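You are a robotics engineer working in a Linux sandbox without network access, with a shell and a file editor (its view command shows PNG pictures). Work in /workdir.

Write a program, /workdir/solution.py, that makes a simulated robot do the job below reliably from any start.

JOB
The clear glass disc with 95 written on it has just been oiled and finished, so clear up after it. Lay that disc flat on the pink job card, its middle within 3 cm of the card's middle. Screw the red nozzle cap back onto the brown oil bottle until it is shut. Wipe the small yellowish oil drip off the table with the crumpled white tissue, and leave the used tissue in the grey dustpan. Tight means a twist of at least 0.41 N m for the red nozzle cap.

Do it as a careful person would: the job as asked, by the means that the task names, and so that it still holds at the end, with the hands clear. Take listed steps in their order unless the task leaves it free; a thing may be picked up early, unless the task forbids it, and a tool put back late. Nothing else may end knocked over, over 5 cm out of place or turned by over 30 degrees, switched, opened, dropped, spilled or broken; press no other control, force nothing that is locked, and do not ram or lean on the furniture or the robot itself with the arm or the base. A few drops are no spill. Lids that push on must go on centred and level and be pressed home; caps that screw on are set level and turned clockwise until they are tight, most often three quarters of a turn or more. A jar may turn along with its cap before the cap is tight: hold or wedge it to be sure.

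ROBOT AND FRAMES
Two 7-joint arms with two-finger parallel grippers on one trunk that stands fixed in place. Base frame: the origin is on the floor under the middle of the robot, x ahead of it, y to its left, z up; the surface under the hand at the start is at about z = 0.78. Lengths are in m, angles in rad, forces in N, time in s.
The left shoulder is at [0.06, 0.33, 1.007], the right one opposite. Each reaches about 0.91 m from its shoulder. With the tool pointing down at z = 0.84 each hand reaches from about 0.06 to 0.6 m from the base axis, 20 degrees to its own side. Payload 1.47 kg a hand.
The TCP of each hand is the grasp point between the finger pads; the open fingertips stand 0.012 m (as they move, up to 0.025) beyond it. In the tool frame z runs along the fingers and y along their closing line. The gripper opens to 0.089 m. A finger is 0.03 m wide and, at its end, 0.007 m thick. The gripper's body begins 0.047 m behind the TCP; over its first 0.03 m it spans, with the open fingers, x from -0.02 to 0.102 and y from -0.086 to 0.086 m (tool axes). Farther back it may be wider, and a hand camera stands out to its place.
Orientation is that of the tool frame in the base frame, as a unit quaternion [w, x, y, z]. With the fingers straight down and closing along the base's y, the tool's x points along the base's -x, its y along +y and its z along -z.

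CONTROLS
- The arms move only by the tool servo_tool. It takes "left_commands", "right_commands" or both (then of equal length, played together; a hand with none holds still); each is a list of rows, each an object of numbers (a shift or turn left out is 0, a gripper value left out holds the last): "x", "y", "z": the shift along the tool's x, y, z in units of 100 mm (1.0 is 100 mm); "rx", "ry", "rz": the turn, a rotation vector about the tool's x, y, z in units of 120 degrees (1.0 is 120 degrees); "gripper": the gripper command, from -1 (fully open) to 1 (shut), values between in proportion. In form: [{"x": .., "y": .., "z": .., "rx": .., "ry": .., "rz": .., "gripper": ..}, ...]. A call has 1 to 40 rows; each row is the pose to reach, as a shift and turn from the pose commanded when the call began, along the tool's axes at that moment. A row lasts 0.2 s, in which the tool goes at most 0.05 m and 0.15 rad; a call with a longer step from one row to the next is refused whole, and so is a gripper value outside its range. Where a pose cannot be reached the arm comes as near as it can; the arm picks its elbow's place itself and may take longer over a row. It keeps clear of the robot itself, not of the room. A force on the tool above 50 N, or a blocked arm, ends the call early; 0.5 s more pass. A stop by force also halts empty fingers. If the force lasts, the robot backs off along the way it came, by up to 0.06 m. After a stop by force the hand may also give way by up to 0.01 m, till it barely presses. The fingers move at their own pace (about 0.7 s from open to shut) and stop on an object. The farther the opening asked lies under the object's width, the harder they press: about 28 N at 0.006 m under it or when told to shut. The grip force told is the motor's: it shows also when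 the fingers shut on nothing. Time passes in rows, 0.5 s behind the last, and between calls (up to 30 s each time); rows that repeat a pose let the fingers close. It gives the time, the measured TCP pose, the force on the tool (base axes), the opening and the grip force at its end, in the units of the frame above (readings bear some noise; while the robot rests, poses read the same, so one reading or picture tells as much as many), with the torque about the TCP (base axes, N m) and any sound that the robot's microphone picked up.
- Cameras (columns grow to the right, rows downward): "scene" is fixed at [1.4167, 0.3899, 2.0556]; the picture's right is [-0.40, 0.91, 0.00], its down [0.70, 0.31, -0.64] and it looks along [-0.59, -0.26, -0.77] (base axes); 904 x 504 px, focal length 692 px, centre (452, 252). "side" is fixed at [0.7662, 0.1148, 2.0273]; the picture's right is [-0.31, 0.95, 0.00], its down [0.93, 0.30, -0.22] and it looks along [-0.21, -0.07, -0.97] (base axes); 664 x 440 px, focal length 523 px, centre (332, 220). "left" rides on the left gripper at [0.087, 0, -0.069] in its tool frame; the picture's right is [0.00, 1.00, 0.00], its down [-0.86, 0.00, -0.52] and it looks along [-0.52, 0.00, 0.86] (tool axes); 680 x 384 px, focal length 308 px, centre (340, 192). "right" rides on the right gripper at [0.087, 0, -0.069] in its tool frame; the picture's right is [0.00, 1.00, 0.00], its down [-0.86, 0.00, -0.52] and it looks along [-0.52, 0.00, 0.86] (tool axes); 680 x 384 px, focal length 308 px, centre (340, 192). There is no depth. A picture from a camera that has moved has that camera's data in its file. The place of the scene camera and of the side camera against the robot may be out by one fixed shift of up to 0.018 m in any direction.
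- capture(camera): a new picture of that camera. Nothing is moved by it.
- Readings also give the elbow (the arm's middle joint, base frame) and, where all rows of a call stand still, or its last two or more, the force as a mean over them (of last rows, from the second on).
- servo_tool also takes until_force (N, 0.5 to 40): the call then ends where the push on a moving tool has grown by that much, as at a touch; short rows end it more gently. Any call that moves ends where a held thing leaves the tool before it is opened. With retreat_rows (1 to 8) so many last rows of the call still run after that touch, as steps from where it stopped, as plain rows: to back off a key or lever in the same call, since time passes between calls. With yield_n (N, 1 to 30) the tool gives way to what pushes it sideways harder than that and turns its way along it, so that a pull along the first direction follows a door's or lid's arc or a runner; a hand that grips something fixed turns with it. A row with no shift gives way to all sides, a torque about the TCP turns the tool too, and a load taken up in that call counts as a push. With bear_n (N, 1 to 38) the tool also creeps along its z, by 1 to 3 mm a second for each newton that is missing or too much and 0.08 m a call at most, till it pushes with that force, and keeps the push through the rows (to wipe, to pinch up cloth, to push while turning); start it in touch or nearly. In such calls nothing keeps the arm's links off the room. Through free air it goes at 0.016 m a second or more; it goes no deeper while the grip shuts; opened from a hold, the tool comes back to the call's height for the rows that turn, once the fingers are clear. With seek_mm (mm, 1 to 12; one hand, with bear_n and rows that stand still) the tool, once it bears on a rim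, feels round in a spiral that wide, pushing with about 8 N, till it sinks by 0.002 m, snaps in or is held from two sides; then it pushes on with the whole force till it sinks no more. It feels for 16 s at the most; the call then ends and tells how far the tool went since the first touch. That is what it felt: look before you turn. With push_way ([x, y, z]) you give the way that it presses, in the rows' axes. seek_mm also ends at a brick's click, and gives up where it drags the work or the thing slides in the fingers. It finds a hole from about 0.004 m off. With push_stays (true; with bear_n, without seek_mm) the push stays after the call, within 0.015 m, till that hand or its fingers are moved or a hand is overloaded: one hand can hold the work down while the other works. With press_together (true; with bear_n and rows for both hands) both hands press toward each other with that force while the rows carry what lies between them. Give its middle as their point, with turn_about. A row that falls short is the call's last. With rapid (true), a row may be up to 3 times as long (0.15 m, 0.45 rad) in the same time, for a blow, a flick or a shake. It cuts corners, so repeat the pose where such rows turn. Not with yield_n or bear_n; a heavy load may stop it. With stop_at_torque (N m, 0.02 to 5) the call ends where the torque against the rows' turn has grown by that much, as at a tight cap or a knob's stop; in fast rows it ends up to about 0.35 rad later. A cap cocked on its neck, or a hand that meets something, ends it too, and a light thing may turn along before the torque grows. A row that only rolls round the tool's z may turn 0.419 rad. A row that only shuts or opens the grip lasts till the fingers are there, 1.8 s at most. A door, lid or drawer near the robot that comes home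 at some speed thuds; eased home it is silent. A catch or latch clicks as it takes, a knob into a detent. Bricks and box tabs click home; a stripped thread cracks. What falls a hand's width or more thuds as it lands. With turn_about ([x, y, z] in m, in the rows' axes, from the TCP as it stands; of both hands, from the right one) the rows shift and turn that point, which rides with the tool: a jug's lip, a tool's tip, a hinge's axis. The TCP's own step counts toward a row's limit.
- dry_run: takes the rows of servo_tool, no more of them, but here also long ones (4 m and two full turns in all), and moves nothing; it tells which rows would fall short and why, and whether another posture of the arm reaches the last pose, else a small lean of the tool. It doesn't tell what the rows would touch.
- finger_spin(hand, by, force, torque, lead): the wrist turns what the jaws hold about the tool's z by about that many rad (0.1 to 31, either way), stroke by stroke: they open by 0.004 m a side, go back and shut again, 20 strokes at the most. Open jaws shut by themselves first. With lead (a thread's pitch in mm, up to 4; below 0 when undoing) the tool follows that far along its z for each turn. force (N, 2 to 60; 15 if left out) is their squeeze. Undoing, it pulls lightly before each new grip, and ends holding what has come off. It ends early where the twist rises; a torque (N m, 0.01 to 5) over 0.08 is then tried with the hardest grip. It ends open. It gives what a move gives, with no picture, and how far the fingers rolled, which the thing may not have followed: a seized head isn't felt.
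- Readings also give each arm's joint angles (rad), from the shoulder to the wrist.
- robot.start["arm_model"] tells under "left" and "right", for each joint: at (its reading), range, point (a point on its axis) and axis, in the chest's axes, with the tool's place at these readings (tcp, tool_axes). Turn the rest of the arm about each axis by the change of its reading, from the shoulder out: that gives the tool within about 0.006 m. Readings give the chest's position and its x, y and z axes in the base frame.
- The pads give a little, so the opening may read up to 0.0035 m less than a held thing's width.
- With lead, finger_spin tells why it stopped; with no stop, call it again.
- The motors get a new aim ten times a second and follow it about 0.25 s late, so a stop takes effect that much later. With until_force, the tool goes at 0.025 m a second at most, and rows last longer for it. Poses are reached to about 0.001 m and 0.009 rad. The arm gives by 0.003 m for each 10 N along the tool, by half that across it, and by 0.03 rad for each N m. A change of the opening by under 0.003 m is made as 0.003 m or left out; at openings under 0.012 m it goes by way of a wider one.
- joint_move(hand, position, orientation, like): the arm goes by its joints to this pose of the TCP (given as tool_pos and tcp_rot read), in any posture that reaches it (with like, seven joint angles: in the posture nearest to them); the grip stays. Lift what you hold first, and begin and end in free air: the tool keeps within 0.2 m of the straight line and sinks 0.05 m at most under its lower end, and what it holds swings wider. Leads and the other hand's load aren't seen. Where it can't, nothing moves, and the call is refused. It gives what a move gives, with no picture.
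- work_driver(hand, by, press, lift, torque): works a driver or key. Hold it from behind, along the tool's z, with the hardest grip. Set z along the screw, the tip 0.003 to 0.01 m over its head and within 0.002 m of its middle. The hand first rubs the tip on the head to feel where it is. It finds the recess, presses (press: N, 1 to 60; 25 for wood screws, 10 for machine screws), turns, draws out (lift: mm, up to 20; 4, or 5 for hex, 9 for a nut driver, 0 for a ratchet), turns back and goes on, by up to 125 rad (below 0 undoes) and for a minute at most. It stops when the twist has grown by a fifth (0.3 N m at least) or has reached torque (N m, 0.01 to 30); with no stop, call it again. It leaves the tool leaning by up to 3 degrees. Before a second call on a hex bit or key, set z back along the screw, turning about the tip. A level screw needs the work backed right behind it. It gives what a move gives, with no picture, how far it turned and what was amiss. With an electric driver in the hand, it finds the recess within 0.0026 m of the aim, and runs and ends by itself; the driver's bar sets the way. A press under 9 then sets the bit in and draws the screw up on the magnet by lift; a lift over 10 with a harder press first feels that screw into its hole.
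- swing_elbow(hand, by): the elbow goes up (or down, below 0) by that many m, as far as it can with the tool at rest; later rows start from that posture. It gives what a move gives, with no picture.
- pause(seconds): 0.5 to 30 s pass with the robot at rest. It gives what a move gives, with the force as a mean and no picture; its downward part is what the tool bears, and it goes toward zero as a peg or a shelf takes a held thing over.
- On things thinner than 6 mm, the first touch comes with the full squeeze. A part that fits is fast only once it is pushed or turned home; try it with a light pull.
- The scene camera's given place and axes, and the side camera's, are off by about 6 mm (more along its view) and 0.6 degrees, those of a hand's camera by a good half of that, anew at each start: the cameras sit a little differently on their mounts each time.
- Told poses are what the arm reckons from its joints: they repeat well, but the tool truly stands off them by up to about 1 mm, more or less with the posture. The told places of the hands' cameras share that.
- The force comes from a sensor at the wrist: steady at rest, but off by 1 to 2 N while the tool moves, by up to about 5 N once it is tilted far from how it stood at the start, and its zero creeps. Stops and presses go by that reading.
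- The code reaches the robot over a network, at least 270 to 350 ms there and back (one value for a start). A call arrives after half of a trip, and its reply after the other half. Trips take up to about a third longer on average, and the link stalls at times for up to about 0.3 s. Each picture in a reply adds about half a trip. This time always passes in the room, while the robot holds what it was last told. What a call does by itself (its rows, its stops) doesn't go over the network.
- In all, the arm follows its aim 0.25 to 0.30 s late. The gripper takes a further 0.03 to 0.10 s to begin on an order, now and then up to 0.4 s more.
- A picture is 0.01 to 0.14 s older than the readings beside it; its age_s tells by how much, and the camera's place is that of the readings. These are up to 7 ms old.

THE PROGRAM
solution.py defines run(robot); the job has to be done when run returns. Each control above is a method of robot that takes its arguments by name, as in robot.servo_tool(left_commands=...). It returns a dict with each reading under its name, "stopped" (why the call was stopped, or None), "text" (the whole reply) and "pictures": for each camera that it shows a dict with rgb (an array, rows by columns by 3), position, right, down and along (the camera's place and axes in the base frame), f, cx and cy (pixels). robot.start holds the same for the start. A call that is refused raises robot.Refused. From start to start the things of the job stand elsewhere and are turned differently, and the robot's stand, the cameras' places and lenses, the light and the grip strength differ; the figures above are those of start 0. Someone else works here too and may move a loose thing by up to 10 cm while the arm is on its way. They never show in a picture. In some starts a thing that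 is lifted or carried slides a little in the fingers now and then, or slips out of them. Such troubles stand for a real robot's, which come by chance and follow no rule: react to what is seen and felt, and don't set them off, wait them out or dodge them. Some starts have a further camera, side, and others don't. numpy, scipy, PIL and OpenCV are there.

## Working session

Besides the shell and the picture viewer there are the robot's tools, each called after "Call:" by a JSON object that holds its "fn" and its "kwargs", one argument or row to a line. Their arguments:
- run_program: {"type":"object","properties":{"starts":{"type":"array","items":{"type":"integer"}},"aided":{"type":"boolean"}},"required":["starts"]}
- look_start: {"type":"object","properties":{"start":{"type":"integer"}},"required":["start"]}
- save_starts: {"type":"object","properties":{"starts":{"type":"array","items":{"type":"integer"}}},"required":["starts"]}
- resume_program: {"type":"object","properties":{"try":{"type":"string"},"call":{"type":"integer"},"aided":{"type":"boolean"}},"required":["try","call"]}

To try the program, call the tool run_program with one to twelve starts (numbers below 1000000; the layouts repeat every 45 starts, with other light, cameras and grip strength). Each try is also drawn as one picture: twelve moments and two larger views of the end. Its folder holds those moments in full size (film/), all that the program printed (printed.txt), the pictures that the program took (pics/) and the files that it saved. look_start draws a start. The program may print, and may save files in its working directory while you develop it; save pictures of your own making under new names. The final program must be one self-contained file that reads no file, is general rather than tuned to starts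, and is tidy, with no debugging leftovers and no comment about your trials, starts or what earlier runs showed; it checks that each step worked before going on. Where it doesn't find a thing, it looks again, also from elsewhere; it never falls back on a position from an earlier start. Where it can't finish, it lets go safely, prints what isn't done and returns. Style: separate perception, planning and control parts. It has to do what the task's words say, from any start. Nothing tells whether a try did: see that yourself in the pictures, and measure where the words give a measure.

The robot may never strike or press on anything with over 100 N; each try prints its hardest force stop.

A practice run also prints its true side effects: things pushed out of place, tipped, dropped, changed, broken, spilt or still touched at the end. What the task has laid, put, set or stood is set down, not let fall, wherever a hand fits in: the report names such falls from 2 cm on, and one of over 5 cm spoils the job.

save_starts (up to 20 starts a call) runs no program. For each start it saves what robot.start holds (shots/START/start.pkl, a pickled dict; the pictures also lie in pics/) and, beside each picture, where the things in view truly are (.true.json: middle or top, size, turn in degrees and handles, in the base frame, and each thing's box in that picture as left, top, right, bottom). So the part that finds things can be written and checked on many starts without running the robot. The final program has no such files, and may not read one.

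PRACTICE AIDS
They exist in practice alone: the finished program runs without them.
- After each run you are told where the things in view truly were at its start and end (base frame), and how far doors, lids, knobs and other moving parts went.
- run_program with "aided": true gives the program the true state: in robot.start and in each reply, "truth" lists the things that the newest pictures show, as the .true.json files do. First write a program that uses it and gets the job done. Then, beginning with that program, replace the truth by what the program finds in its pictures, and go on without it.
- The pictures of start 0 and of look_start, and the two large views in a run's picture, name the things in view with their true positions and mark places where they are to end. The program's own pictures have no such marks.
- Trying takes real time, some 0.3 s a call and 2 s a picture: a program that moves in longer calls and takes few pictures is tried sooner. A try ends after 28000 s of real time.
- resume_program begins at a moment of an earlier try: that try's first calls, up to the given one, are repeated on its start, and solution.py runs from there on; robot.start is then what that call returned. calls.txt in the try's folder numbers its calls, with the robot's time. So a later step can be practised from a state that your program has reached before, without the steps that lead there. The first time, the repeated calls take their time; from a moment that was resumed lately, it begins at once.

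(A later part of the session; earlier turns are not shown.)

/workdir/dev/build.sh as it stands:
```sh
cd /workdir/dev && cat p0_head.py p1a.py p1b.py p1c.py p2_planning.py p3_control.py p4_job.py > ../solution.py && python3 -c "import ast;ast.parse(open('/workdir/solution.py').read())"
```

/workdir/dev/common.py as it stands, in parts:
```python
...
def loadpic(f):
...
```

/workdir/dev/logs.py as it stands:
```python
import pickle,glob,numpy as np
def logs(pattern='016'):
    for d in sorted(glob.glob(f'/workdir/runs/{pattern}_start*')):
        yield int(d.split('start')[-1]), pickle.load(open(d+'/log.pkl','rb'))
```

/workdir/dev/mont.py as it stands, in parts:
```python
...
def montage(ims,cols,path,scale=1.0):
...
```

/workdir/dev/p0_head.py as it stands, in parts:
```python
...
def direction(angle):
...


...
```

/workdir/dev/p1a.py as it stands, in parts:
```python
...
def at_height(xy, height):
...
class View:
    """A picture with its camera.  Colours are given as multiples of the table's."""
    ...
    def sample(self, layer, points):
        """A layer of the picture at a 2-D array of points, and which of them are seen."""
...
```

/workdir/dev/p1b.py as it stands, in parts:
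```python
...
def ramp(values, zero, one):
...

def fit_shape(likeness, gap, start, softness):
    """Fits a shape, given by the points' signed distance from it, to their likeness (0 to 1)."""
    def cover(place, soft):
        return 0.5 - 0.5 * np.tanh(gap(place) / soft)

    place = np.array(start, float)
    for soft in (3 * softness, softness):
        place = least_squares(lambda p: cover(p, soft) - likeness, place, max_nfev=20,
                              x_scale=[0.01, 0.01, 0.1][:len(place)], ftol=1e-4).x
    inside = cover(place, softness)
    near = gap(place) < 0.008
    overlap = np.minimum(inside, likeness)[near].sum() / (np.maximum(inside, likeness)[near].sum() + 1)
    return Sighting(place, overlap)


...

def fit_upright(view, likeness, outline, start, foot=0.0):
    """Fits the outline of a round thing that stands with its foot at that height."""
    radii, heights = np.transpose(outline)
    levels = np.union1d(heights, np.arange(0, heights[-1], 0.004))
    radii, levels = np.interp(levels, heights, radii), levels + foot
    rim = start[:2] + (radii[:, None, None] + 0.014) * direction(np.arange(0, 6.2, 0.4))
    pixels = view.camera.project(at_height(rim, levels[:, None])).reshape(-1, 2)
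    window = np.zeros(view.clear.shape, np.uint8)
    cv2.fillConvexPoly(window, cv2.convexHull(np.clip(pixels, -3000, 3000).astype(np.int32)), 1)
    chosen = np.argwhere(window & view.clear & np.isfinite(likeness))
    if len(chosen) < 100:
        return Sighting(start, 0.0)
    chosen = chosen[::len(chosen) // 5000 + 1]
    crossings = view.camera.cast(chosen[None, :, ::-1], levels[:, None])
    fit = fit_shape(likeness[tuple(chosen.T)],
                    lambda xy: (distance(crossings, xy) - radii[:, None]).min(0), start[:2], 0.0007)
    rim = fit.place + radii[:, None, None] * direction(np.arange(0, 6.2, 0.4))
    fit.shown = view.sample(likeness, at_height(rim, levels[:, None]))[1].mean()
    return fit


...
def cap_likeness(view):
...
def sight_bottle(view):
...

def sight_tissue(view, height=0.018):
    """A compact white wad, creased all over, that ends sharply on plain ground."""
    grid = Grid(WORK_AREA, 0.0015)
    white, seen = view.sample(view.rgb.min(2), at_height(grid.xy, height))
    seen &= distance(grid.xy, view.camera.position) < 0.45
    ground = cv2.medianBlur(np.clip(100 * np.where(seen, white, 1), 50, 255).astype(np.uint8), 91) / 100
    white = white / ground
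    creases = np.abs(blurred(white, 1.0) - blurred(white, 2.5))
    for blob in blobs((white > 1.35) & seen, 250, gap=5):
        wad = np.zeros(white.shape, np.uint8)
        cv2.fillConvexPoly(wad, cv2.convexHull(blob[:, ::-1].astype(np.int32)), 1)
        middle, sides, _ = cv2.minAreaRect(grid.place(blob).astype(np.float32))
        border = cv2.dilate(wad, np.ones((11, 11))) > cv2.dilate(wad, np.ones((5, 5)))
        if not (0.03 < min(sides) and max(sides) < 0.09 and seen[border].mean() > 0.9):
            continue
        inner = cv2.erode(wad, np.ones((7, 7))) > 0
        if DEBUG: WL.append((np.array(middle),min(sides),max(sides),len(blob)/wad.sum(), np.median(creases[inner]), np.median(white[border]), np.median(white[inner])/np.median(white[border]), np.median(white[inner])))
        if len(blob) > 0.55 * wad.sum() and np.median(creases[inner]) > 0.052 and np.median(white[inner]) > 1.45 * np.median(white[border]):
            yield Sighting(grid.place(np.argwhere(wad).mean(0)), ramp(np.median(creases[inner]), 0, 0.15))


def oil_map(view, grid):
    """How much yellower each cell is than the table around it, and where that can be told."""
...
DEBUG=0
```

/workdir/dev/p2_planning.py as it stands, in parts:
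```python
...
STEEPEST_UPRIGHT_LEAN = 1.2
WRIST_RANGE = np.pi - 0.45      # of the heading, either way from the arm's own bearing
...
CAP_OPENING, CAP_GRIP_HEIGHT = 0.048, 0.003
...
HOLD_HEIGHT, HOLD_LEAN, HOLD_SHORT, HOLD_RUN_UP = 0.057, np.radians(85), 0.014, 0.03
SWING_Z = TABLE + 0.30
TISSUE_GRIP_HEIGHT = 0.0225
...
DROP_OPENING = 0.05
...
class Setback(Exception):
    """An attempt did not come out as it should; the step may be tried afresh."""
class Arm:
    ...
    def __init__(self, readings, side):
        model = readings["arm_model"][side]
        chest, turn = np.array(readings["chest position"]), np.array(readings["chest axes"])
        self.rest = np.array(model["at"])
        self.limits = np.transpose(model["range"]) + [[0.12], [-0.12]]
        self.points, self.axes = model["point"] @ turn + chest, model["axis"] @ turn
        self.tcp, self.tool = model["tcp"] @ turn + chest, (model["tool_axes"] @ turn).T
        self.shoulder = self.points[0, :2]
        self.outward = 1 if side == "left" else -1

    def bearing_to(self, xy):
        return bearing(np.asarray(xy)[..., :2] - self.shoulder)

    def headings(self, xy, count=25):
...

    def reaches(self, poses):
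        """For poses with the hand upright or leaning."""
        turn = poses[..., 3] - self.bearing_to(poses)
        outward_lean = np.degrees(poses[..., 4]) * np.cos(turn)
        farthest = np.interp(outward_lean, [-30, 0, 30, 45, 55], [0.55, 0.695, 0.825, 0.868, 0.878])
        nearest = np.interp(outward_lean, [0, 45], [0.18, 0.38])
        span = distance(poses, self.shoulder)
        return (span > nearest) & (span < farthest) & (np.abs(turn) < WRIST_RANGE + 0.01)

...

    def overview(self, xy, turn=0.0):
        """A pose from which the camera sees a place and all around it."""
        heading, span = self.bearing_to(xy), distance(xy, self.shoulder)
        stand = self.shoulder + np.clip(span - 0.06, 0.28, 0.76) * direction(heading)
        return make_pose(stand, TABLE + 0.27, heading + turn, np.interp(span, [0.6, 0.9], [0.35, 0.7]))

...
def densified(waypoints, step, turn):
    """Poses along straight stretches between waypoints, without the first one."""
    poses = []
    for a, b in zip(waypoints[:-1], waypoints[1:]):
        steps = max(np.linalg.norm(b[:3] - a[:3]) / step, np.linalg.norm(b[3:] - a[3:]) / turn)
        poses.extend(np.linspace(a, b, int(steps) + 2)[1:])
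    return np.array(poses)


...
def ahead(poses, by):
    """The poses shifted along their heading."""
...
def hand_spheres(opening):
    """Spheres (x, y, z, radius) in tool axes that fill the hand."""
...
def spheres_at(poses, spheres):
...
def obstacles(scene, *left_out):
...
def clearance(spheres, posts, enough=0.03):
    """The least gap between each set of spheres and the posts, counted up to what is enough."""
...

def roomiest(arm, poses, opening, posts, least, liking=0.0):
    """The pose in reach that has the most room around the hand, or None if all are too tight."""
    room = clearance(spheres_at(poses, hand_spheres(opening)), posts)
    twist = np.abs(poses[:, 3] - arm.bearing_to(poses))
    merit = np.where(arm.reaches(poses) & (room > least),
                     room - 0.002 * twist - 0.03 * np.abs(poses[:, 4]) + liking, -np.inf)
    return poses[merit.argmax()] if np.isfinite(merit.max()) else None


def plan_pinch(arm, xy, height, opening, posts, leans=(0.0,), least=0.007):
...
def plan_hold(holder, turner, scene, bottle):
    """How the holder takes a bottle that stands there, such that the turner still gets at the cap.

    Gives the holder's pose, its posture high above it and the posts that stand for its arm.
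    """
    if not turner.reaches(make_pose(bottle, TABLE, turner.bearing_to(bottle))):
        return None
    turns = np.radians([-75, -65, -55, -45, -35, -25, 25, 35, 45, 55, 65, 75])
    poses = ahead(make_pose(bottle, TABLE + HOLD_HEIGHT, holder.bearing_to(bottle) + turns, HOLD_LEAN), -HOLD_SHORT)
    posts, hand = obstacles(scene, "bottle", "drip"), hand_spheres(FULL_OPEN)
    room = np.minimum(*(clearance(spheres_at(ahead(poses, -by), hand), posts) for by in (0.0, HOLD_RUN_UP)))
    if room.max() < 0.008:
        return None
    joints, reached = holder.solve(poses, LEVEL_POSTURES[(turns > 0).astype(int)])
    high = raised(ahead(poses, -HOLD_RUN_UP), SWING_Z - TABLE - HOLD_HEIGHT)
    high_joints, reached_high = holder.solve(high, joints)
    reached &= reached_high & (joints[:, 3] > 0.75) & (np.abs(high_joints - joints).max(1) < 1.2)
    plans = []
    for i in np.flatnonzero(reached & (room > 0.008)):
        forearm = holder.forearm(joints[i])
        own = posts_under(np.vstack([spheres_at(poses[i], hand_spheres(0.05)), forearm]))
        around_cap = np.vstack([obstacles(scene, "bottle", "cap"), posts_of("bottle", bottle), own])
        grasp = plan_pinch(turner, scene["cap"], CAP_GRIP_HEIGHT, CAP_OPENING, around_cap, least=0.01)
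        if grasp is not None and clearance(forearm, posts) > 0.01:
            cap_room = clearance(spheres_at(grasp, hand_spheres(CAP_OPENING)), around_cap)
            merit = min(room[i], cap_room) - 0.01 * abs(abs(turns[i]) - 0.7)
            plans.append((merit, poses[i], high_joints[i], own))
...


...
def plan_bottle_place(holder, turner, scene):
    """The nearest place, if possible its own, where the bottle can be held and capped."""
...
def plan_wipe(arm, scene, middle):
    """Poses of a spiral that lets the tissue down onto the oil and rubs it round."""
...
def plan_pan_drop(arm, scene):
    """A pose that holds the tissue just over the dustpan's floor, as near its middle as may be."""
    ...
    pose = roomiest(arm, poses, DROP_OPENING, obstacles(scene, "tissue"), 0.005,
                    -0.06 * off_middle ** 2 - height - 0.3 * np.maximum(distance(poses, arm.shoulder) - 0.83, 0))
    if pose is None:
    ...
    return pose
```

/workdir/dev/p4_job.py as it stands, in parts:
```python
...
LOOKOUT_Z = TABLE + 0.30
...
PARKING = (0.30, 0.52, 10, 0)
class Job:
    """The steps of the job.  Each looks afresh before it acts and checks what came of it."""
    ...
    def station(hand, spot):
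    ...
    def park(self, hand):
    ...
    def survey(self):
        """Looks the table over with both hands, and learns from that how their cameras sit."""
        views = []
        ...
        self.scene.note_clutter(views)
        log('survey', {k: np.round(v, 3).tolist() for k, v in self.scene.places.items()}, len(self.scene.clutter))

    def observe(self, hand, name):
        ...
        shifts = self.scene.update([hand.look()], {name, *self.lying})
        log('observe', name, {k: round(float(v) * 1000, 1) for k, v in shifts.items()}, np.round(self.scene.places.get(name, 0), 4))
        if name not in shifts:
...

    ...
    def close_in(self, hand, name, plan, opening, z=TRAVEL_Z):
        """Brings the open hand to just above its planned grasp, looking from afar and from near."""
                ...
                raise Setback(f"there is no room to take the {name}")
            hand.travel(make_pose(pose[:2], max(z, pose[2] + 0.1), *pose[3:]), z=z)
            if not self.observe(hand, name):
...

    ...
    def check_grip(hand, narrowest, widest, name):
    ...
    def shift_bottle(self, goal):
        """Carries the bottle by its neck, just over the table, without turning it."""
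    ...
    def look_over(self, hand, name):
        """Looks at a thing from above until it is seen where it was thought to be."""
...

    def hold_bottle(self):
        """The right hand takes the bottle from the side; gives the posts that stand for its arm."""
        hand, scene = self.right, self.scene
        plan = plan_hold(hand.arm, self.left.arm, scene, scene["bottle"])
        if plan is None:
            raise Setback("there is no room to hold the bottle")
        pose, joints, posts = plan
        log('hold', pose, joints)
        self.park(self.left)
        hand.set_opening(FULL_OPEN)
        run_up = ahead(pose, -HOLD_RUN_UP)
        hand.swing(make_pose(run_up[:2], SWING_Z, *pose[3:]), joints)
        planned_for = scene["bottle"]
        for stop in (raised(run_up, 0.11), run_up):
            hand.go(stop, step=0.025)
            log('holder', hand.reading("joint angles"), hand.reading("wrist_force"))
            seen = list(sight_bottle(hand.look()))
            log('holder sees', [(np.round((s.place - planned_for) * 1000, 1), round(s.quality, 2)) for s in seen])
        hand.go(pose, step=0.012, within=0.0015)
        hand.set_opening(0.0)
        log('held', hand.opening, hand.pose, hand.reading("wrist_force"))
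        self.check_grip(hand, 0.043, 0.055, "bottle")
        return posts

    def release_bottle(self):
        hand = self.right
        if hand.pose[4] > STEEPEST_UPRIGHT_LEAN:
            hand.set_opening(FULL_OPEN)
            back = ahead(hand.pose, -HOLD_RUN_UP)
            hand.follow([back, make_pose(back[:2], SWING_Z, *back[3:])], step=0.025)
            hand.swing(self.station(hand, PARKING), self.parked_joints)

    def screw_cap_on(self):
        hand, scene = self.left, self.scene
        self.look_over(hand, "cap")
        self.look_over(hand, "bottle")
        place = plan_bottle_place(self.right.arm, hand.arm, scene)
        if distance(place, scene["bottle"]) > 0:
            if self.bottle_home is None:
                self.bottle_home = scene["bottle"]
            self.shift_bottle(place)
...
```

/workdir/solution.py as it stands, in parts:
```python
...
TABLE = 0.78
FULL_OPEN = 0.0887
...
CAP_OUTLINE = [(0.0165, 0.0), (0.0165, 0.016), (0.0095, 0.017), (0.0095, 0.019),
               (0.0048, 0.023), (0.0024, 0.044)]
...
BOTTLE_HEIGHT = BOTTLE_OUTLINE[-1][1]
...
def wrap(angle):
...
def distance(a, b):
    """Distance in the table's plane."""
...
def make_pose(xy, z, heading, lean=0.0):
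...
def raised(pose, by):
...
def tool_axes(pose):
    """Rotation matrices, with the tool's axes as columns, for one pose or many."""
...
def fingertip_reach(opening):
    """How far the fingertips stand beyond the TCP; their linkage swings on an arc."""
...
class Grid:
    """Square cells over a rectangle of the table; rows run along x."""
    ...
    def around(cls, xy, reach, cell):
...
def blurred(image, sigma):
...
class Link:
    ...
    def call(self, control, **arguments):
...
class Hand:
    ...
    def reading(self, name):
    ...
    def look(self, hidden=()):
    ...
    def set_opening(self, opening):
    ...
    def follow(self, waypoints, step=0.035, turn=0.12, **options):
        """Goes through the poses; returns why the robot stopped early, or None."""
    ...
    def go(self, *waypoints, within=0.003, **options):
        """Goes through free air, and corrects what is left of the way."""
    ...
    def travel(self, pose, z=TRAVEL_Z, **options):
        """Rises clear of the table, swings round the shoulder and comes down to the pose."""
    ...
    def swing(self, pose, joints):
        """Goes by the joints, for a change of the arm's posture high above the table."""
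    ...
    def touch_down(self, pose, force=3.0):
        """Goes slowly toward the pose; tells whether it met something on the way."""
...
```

View /workdir/dev/m.png

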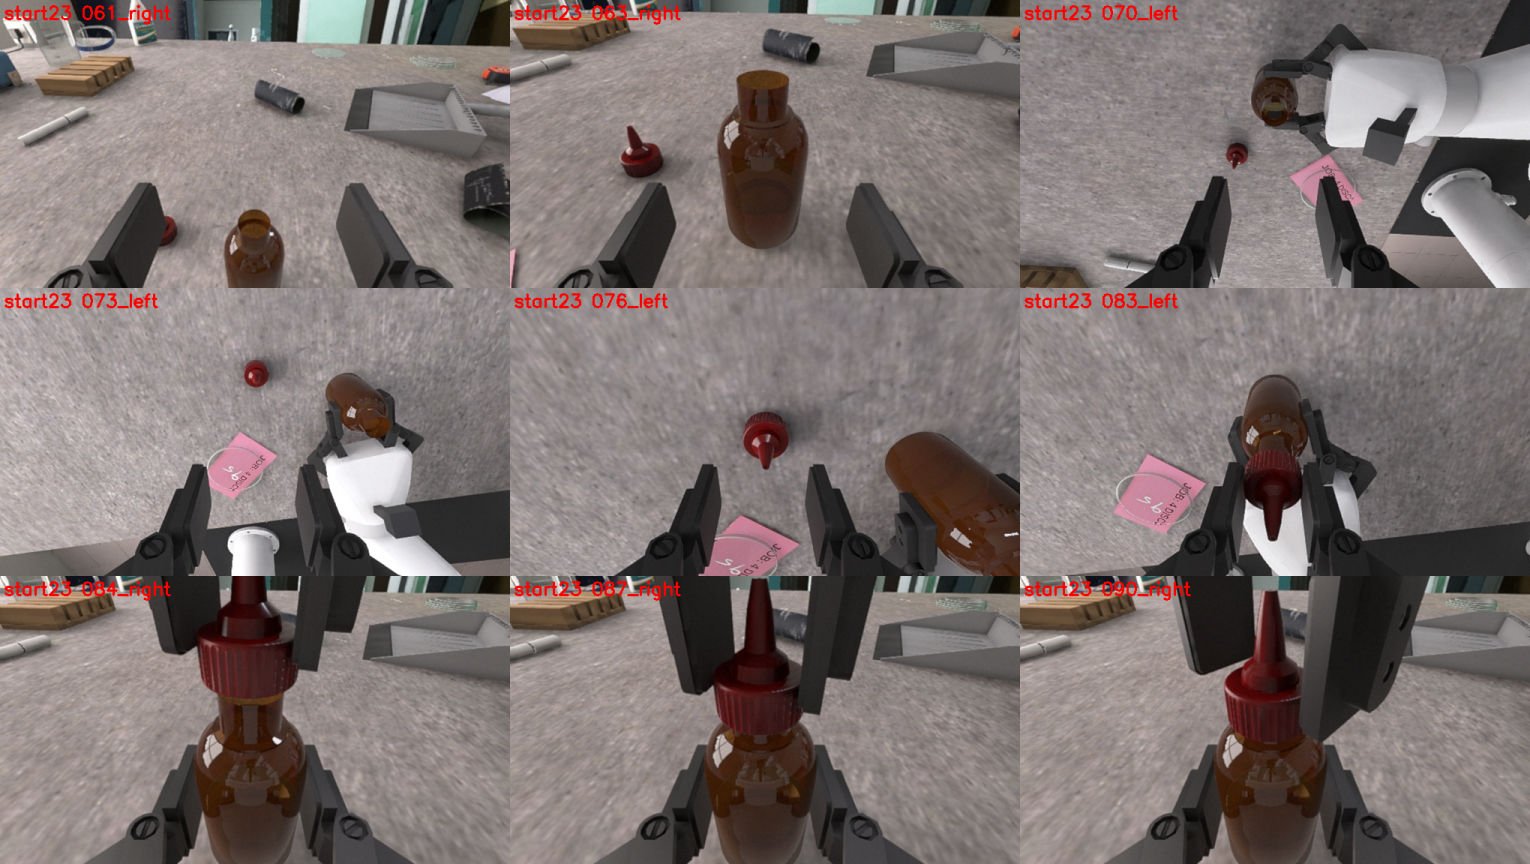

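```bash
cd /workdir/dev && python3 - <<'EOF'
exec(open('ev.py').read())
from common import loadpic
import glob
np.set_printoptions(precision=1,suppress=True,linewidth=200)
ims=[]
for r,hold in (('017_start23',[0.4291,0.123,0.8371,0.085]),('017_start13',[0.6389,0.2008,0.8369,1.1862]),('017_start2',[0.6901,0.2621,0.8362,0.311])):
    fs=sorted(glob.glob(f'/workdir/runs/{r}/pics/*right.png'))[-3:]
    axis=np.array(hold[:2])+0.014*direction(hold[3])
    for f in fs:
        v=View(loadpic(f)); h=np.arange(0.08,0.135,0.0004); az=hold[3]+np.pi+np.radians(np.arange(-70,71,1.5))
        P=at_height(axis+0.0165*direction(az)[None],h[::-1,None])
        im=v.sample(v.rgb,P)[0]; red,green,blue=np.moveaxis(im,2,0)
        l=v.sample(np.nan_to_num(cap_likeness(v)).astype(np.float32),P)[0]
        ims.append(np.vstack([np.clip(im*250,0,255),np.dstack([l*255]*3)]).astype(np.uint8))
        print(r,f[-13:],np.round(im[100,47],2).tolist(),np.round(im[70,47],2).tolist())
montage(ims,9,'m.png',1.7)
EOF
```

```text
017_start23 084_right.png [0.4099999964237213, 0.23999999463558197, 0.1599999964237213] [0.47999998927116394, 0.3700000047683716, 0.33000001311302185]
017_start23 087_right.png [0.3700000047683716, 0.18000000715255737, 0.07999999821186066] [0.4099999964237213, 0.20999999344348907, 0.20000000298023224]
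017_start23 090_right.png [0.4000000059604645, 0.23999999463558197, 0.17000000178813934] [0.4099999964237213, 0.18000000715255737, 0.1899999976158142]
017_start13 098_right.png [0.33000001311302185, 0.1899999976158142, 0.11999999731779099] [0.4399999976158142, 0.33000001311302185, 0.28999999165534973]
017_start13 100_right.png [0.3700000047683716, 0.23000000417232513, 0.1899999976158142] [0.5299999713897705, 0.4399999976158142, 0.4300000071525574]
017_start13 103_right.png [0.41999998688697815, 0.15000000596046448, 0.15000000596046448] [0.3499999940395355, 0.2800000011920929, 0.27000001072883606]
017_start2 123_right.png [0.3799999952316284, 0.18000000715255737, 0.05999999865889549] [0.49000000953674316, 0.38999998569488525, 0.3700000047683716]
017_start2 125_right.png [0.3799999952316284, 0.1899999976158142, 0.07999999821186066] [0.5, 0.4000000059604645, 0.3700000047683716]
017_start2 128_right.png [0.3799999952316284, 0.18000000715255737, 0.05000000074505806] [0.38999998569488525, 0.17000000178813934, 0.03999999910593033]
```

View /workdir/dev/m.png

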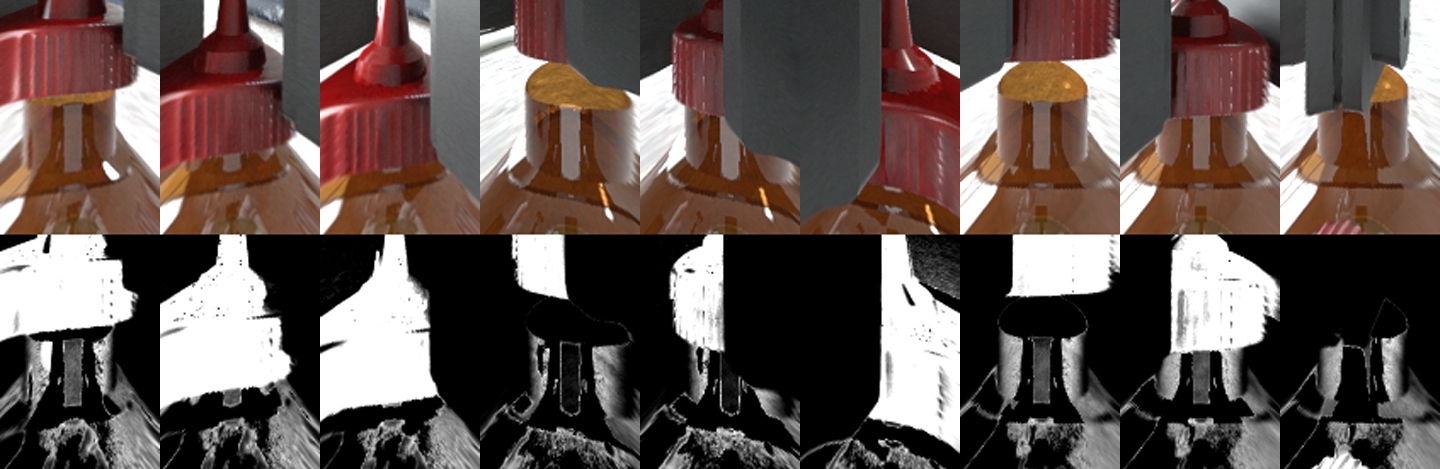

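```bash
cd /workdir/dev
python3 - <<'EOF'
s=open('p2_planning.py').read()
a=s.index('    def reaches(self, poses):'); b=s.index('    def overview')
s=s[:a]+'''    def shortfall(self, poses):
        """By how much the wrist would be too far from the shoulder; below 0 within reach."""
        fingers = tool_axes(poses)[..., 2]
        span = poses[..., :3] - self.hand_length * fingers - self.points[0]
        along = (span * fingers).sum(-1)
        across = np.linalg.norm(np.cross(span, fingers), axis=-1)
        return np.hypot(along, across - self.wrist_offset) - self.length

    def reaches(self, poses, spare=0.014):
        """For poses with the hand upright or leaning."""
        turn = poses[..., 3] - self.bearing_to(poses)
        nearest = 0.18 + 0.28 * np.maximum(np.sin(poses[..., 4]) * np.cos(turn), 0)
        return ((self.shortfall(poses) < -spare) & (distance(poses, self.shoulder) > nearest)
                & (np.abs(turn) < WRIST_RANGE + 0.01))

    def pulled_in(self, pose):
        """The pose, brought toward the shoulder if it is out of reach."""
        excess = max(self.shortfall(pose) + 0.012, 0.0)
        return make_pose(pose[:2] - 1.15 * excess * direction(self.bearing_to(pose)), *pose[2:])

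    def route(self, start, goal, z):
        """Waypoints up to that height, round the shoulder and down again."""
        ends = [[distance(pose, self.shoulder), self.bearing_to(pose), max(pose[2], z), *pose[3:]]
                for pose in (start, goal)]
        way = np.linspace(*ends, 3 + int(abs(ends[0][1] - ends[1][1]) / 0.35))
        way[:, :2] = self.shoulder + way[:, :1] * direction(way[:, 1])
        up, down = (self.pulled_in(raised(pose, 0.5 * max(z - pose[2], 0))) for pose in (start, goal))
        return [up, *map(self.pulled_in, way), down, goal]

'''+s[b:]
s=s.replace('''        self.outward = 1 if side == "left" else -1
''','''        self.outward = 1 if side == "left" else -1
        self.length = np.linalg.norm(np.diff(self.points[[0, 3, 5]], axis=0), axis=1).sum()
        *offset, self.hand_length = (self.tcp - self.points[5]) @ self.tool
        self.wrist_offset = np.hypot(*offset)
''')
s=s.replace("return make_pose(stand, TABLE + 0.27, heading + turn, np.interp(span, [0.6, 0.9], [0.35, 0.7]))","lean = np.interp(span, [0.6, 0.9], [0.35, 0.7])\n        return self.pulled_in(make_pose(stand, TABLE + 0.27, heading + turn, lean))")
s=s.replace('''        steps = max(np.linalg.norm(b[:3] - a[:3]) / step, np.linalg.norm(b[3:] - a[3:]) / turn)
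        poses.extend(np.linspace(a, b, int(steps) + 2)[1:])
    return np.array(poses)''','''        steps = max(np.linalg.norm(b[:3] - a[:3]) / step, np.linalg.norm(b[3:] - a[3:]) / turn)
        poses.extend(np.linspace(a, b, int(steps + 0.99) + 1)[1:])
    return np.array(poses or waypoints[-1:])''')
s=s.replace("def roomiest(arm, poses, opening, posts, least, liking=0.0):","def roomiest(arm, poses, opening, posts, least, liking=0.0, spare=0.014):").replace("np.where(arm.reaches(poses) & (room > least),","np.where(arm.reaches(poses, spare) & (room > least),")
s=s.replace('''- height - 0.3 * np.maximum(distance(poses, arm.shoulder) - 0.83, 0))''','''- height - np.maximum(arm.shortfall(poses) + 0.025, 0), spare=0.005)''')
s=s.replace("turner.reaches(make_pose(bottle, TABLE, turner.bearing_to(bottle)))","turner.reaches(make_pose(bottle, TABLE + 0.16, turner.bearing_to(bottle)))")
open('p2_planning.py','w').write(s)

s=open('p1b.py').read()
s=s.replace('''def sight_tissue(''','''def skirt_height(view, axis, facing):
    """Seen from the side: how high the lower edge of a cap stands on that axis, or None."""
    heights = np.arange(0.082, 0.135, 0.0004)
    skirt = at_height(axis + CAP_OUTLINE[0][0] * direction(facing + np.linspace(-0.6, 0.6, 25)), heights[:, None])
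    red, green, blue = np.moveaxis(view.sample(blurred(view.rgb, 1.0), skirt)[0], 2, 0)
    cap = ramp(red / green, 1.1, 1.3) * ramp(green / blue, 1.2, 1.08)
    step = cv2.filter2D(cap, -1, np.repeat([-1.0, 1.0], 15)[:, None] / 15, borderType=cv2.BORDER_REPLICATE)
    edges = heights[step.argmax(0)][step.max(0) > 0.5]
    return np.median(edges) if len(edges) > 4 else None


def cap_in_fingers(view, axis, foot):
    """How high a cap on that axis hangs, searched about the height expected; or None."""
    feet = foot + np.arange(-0.014, 0.0041, 0.001)
    likeness = cap_likeness(view)
    fits = [fit_upright(view, likeness, CAP_OUTLINE, axis, each, free=False).quality for each in feet]
    if DEBUG: print('in fingers', np.round(fits, 2))
    return feet[np.argmax(fits)] if max(fits) > 0.6 else None


def sight_tissue(''')
s=s.replace('def fit_upright(view, likeness, outline, start, foot=0.0):','def fit_upright(view, likeness, outline, start, foot=0.0, free=True):')
s=s.replace("start[:2], 0.0007)","start[:2], 0.0007, free)").replace("def fit_shape(likeness, gap, start, softness):","def fit_shape(likeness, gap, start, softness, free=True):").replace("    for soft in (3 * softness, softness):","    for soft in (3 * softness, softness) if free else ():")
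s=s.replace("DEBUG=0","DEBUG=0")
open('p1b.py','w').write(s)
EOF
python3 ev3.py | awk '{print}' | grep -E '!!|shift 0.(03|07|1)' 
python3 - <<'EOF'
s=open('/workdir/dev/p4_job.py').read()
s=s.replace("hand.travel(make_pose(pose[:2], max(z, pose[2] + 0.1), *pose[3:]), z=z)","hand.travel(hand.arm.pulled_in(make_pose(pose[:2], max(z, pose[2] + 0.1), *pose[3:])), z=z)")
a=s.index('    def hold_bottle(self):')
s=s[:a]+'''    def hold_bottle(self):
        """The right hand takes the bottle from the side; gives the posts that stand for its arm."""
        hand, bottle = self.right, self.scene["bottle"]
        plan = plan_hold(hand.arm, self.left.arm, self.scene, bottle)
        if plan is None:
            raise Setback("there is no room to hold the bottle")
        pose, joints, posts = plan
        self.park(self.left)
        hand.set_opening(FULL_OPEN)
        hand.swing(make_pose(ahead(pose, -HOLD_RUN_UP)[:2], SWING_Z, *pose[3:]), joints)
        across, aim = direction(pose[3] + np.pi / 2), pose
        for height, guard in ((0.09, {}), (0.0, {"until_force": 10.0})):
            hand.go(raised(ahead(aim, -HOLD_RUN_UP), height), step=0.025, **guard)
            seen = [each.place for each in sight_bottle(hand.look()) if distance(each.place, bottle) < 0.014]
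            log('holder sees', [np.round((s - bottle) * 1000, 1) for s in seen])
            if not seen:
                raise Setback("the bottle is not where it stood")
            aim = make_pose(pose[:2] + across * (across @ (seen[0] - bottle)), *pose[2:])
        hand.go(aim, step=0.012, within=0.001)
        hand.set_opening(0.0)
        self.check_grip(hand, 0.043, 0.055, "bottle")
        return posts

    def release_bottle(self):
        hand = self.right
        if hand.pose[4] > STEEPEST_UPRIGHT_LEAN:
            hand.set_opening(FULL_OPEN)
            back = ahead(hand.pose, -HOLD_RUN_UP)
            hand.follow([back, make_pose(back[:2], SWING_Z, *back[3:])], step=0.025)
            hand.swing(self.station(hand, PARKING), self.parked_joints)

    def cap_height(self):
        """The height of the cap's lower edge over the held bottle's foot, or None."""
        holder = self.right
        return skirt_height(holder.look(), ahead(holder.pose, HOLD_SHORT)[:2], holder.pose[3] + np.pi)

    def take_cap(self, holder):
        """Gives how far ahead of the TCP the cap's axis is, and how far below it its foot."""
        hand, scene = self.left, self.scene
        pose = self.close_in(hand, "cap", lambda: plan_pinch(
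            hand.arm, scene["cap"], CAP_GRIP_HEIGHT, CAP_OPENING, np.vstack([obstacles(scene, "cap"), holder])),
            CAP_OPENING, OVER_HOLDER_Z)
        hand.go(raised(pose, 0.006), step=0.02, within=0.001)
        if not hand.touch_down(raised(pose, -0.01)) or hand.pose[2] > pose[2] + 0.002:
            raise Setback("the fingers did not come down beside the cap")
        hand.go(raised(hand.pose, CAP_GRIP_HEIGHT))
        hand.set_opening(0.0)
        self.check_grip(hand, 0.028, 0.037, "cap")
        view, pose = hand.look(), hand.pose
        fit = fit_upright(view, cap_likeness(view), CAP_OUTLINE, pose[:2])
        offset = (fit.place - pose[:2]) @ direction(pose[3])
        log('cap grip', hand.opening, pose, 'offset', (fit.place - pose[:2]) * 1000, offset * 1000, fit.quality)
        if fit.quality < 0.6 or abs(offset) > 0.005:
            raise Setback("the cap is not in the middle of the fingers")
        return offset, pose[2] - TABLE

    def set_cap_on(self, holder):
        hand, bottle = self.left, self.scene["bottle"]
        offset, depth = self.take_cap(holder)
        pickup = hand.pose
        try:
            toward = hand.arm.bearing_to(bottle)
            heading = toward + np.clip(wrap(self.right.pose[3] - toward), -WRIST_RANGE, WRIST_RANGE)
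            above = ahead(make_pose(bottle, TABLE + depth + BOTTLE_HEIGHT + 0.016, heading), -offset)
            z = lowest_clear_height(hand.arm, pickup, above, np.vstack([obstacles(self.scene, "cap", "bottle"), holder]))
            hand.travel(above, z=z, step=0.025, within=0.0008)
            self.check_grip(hand, 0.028, 0.037, "cap")
            foot = cap_in_fingers(hand.look(), ahead(hand.pose, offset)[:2], hand.pose[2] - TABLE - depth)
            log('above', z, hand.pose, 'slide', None if foot is None else hand.pose[2] - TABLE - depth - foot)
            truth(self.link, 'red nozzle cap', 'oil bottle')
            if foot is None:
                raise Setback("the cap sits askew in the fingers")
            hanging = hand.pose[2] - TABLE - foot
            hand.touch_down(make_pose(above[:2], TABLE + hanging + 0.092, heading), 4.0)
            log('cap set', hand.pose[2] - TABLE - hanging, self.cap_height())
            if hand.pose[2] - TABLE - hanging > SEATED_HEIGHT:
                reply = self.link.call("servo_tool", left_commands=[{}] * 3, bear_n=8.0, seek_mm=5.0)
                log('seek', reply["stopped"], reply["text"][:300], hand.pose[2] - TABLE - hanging, hand.pose, self.cap_height())
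            if hand.pose[2] - TABLE - hanging > SEATED_HEIGHT:
                raise Setback("the cap did not drop onto the neck")
        except Setback:
            if hand.opening > 0.028:
                hand.travel(raised(pickup, 0.02), z=OVER_HOLDER_Z, step=0.025)
                hand.touch_down(raised(pickup, -0.005))
            raise
        self.lying.remove("cap")
        del self.scene.places["cap"]
        hand.set_opening(0.042)
        hand.go(ahead(raised(hand.pose, depth - hanging + 0.001), offset), within=0.0008)

    def tighten_cap(self):
        hand = self.left
        reply = self.link.call("finger_spin", hand="left", by=12.0, force=20.0, torque=0.55, lead=3.0)
        log('spin', reply["stopped"], reply["fingers rolled"], hand.pose, hand.reading("joint angles"))
        hand.set_opening(0.0)
        before, start = hand.reading("torque"), hand.pose
        stopped = hand.follow([hand.pose - [0, 0, 0, 0.2, 0]], turn=0.015, stop_at_torque=0.47)
        log('twist', stopped, before, hand.reading("torque"), hand.pose[3] - start[3], hand.reading("gripper_force"), self.right.reading("torque"))
        hand.set_opening(CAP_OPENING)
        hand.go(raised(hand.pose, 0.05))
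        log('height', self.cap_height())
        truth(self.link, 'red nozzle cap', 'oil bottle')

    def screw_cap_on(self):
        hand, scene = self.left, self.scene
        self.look_over(hand, "cap")
        self.look_over(hand, "bottle")
        place = plan_bottle_place(self.right.arm, hand.arm, scene)
        if distance(place, scene["bottle"]) > 0:
            if self.bottle_home is None:
                self.bottle_home = scene["bottle"]
            self.shift_bottle(place)
            self.look_over(hand, "bottle")
        self.parked_joints = self.right.reading("joint angles")
        holder = self.hold_bottle()
        self.lying.remove("bottle")
        try:
            self.set_cap_on(holder)
            self.tighten_cap()
        finally:
            self.lying.append("bottle")
        self.let_go()

    def put_bottle_back(self):
        if self.bottle_home is not None:
            self.shift_bottle(self.bottle_home)
            self.park(self.left)

    # ---- The oil and the tissue ----

    def take_tissue(self):
        hand, scene = self.right, self.scene
        pose = self.close_in(hand, "tissue", lambda: plan_pinch(
            hand.arm, scene["tissue"], 0.0, FULL_OPEN, obstacles(scene, "tissue")), FULL_OPEN)
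        pose[2] = TABLE + TISSUE_GRIP_HEIGHT + fingertip_reach(0.0)
        hand.go(pose, step=0.02)
        hand.set_opening(0.0)
        log('tissue grip', hand.opening, hand.reading("gripper_force"), hand.pose)
        hand.look()
        self.lying.remove("tissue")
        del scene.places["tissue"]

    def wipe(self):
        hand, scene = self.right, self.scene
        self.take_tissue()
        way = plan_wipe(hand.arm, scene, scene["drip"])
        hand.travel(raised(way[0], 0.05), z=TABLE + 0.12, step=0.025)
        log('over drip', hand.opening)
        hand.look()
        hand.go(way[0], step=0.015)
        log('wipe', hand.follow(way, step=0.01), hand.opening, hand.reading("wrist_force"))
        hand.go(raised(hand.pose, 0.06), step=0.02)
        hand.look()
        hand.travel(hand.arm.overview(scene["drip"]))
        view = hand.look()
        grid = Grid.around(scene["drip"], 0.12, 0.002)
        oil, plain = oil_map(view, grid)
        log('oil left', (oil > 0.05).sum() * 0.04, (oil > 0.1).sum() * 0.04, oil.max(), hand.opening)

    def bin_tissue(self):
        hand, scene = self.right, self.scene
        self.look_over(hand, "pan")
        pose = plan_pan_drop(hand.arm, scene)
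        log('drop', pose, hand.arm.shortfall(pose))
        hand.go(hand.arm.pulled_in(raised(pose, 0.08)), step=0.025, within=0.01)
        hand.look()
        log('down', hand.follow([pose], step=0.015), hand.pose, hand.opening, hand.reading("wrist_force"))
        hand.look()
        hand.set_opening(DROP_OPENING)
        hand.look()
        hand.travel(hand.arm.overview(scene["pan"][:2]), within=0.02)
        view = hand.look()
        log([(s.place, s.quality) for s in sight_tissue(view)])
        self.park(hand)

    def let_go(self):
        """Opens the hands and takes them out of the way."""
        self.left.set_opening(max(self.left.opening, CAP_OPENING))
        self.left.follow(self.left.arm.route(self.left.pose, self.station(self.left, PARKING), LOOKOUT_Z))
        self.release_bottle()


OVER_HOLDER_Z = TABLE + 0.24
SEATED_HEIGHT = 0.103


def lowest_clear_height(arm, start, goal, posts):
    """The lowest height at which the route between two poses is free for a hand with the cap."""
    spheres = np.vstack([hand_spheres(0.033), [0.0, 0.0, 0.02, 0.0165]])
    for z in np.arange(goal[2], OVER_HOLDER_Z, 0.02):
        way = densified(arm.route(start, goal, z)[1:-2], 0.015, 0.15)
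        if clearance(spheres_at(way, spheres), posts).min() > 0.015:
            return z
    return OVER_HOLDER_Z


def log(*a):
    print(*a)


def truth(link, *names):
    for t in link.readings.get('truth', []):
        if t['name'] in names:
            print('   truth', t['name'], t['centre'], t['tilt'])


def run(robot):
    np.set_printoptions(precision=4, suppress=True, linewidth=200)
    job = Job(robot)
    job.survey()
    for step in STEPS:
        for _ in range(2):
            try:
                getattr(job, step)()
                break
            except Setback as setback:
                print(f"{step}: {setback}")
                job.let_go()
STEPS = ['screw_cap_on', 'put_bottle_back']
'''
s=s.replace("""        log('survey', {k: np.round(v, 3).tolist() for k, v in self.scene.places.items()}, len(self.scene.clutter))""","""        log('survey misses', {*self.lying, 'pan'} - set(self.scene.places))""")
s=s.replace("""        log('observe', name, {k: round(float(v) * 1000, 1) for k, v in shifts.items()}, np.round(self.scene.places.get(name, 0), 4))""","""        if name not in shifts or max(shifts.values()) > 0.006: log('observe', name, {k: round(float(v) * 1000, 1) for k, v in shifts.items()})""")
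open('/workdir/dev/p4_job.py','w').write(s)
EOF
sh build.sh
```

```text
 0 disc side +1 h  -35> -35 det 0.00 | shift 0.035 turn -25 | tissue h   -2 wipe h   22 l   0 | pan r 0.84 lean 45 off 0.028 1.0s
 2 disc side +1 h  -38> -38 det 0.00 | shift 0.035 turn -25 | tissue h   10 wipe h   36 l   0 | pan r 0.84 lean 45 off 0.012 1.3s
12 disc side +1 h  -40> -40 det 0.00 | shift 0.035 turn -35 | tissue h    4 wipe h   34 l   0 | pan r 0.82 lean 33 off 0.012 0.6s
17 disc side +1 h  -52> -52 det 0.00 | shift 0.070 turn -45 | tissue h   -2 wipe h   22 l   0 | pan r 0.86 lean 53 off 0.024 2.9s
20 disc side +1 h -120>-120 det 0.00 | shift 0.070 turn -45 | tissue h   -9 wipe h   17 l   0 | pan r 0.84 lean 45 off 0.035 1.1s
33 disc side +1 h  -42> -42 det 0.00 | shift 0.035 turn  35 | tissue h    4 wipe h   34 l   0 | pan r 0.85 lean 45 off 0.012 1.2s
34 disc side +1 h   -5>  -5 det 0.00 | shift 0.035 turn  25 | tissue h   10 wipe h   36 l   0 | pan r 0.85 lean 45 off 0.035 1.6s
36 disc side +1 h  -56> -56 det 0.00 | shift 0.070 turn -25 | tissue h   11 wipe h   41 l   0 | pan r 0.75 lean 20 off 0.000 1.7s
37 disc side +1 h  -54> -54 det 0.00 | shift 0.035 turn  45 | tissue h   -3 wipe h   26 l   0 | pan r 0.85 lean 45 off 0.012 0.6s
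41 disc side +1 h    5>   5 det 0.00 | shift 0.035 turn -35 | tissue h   -3 wipe h   26 l   0 | pan r 0.85 lean 45 off 0.062 0.7s
```

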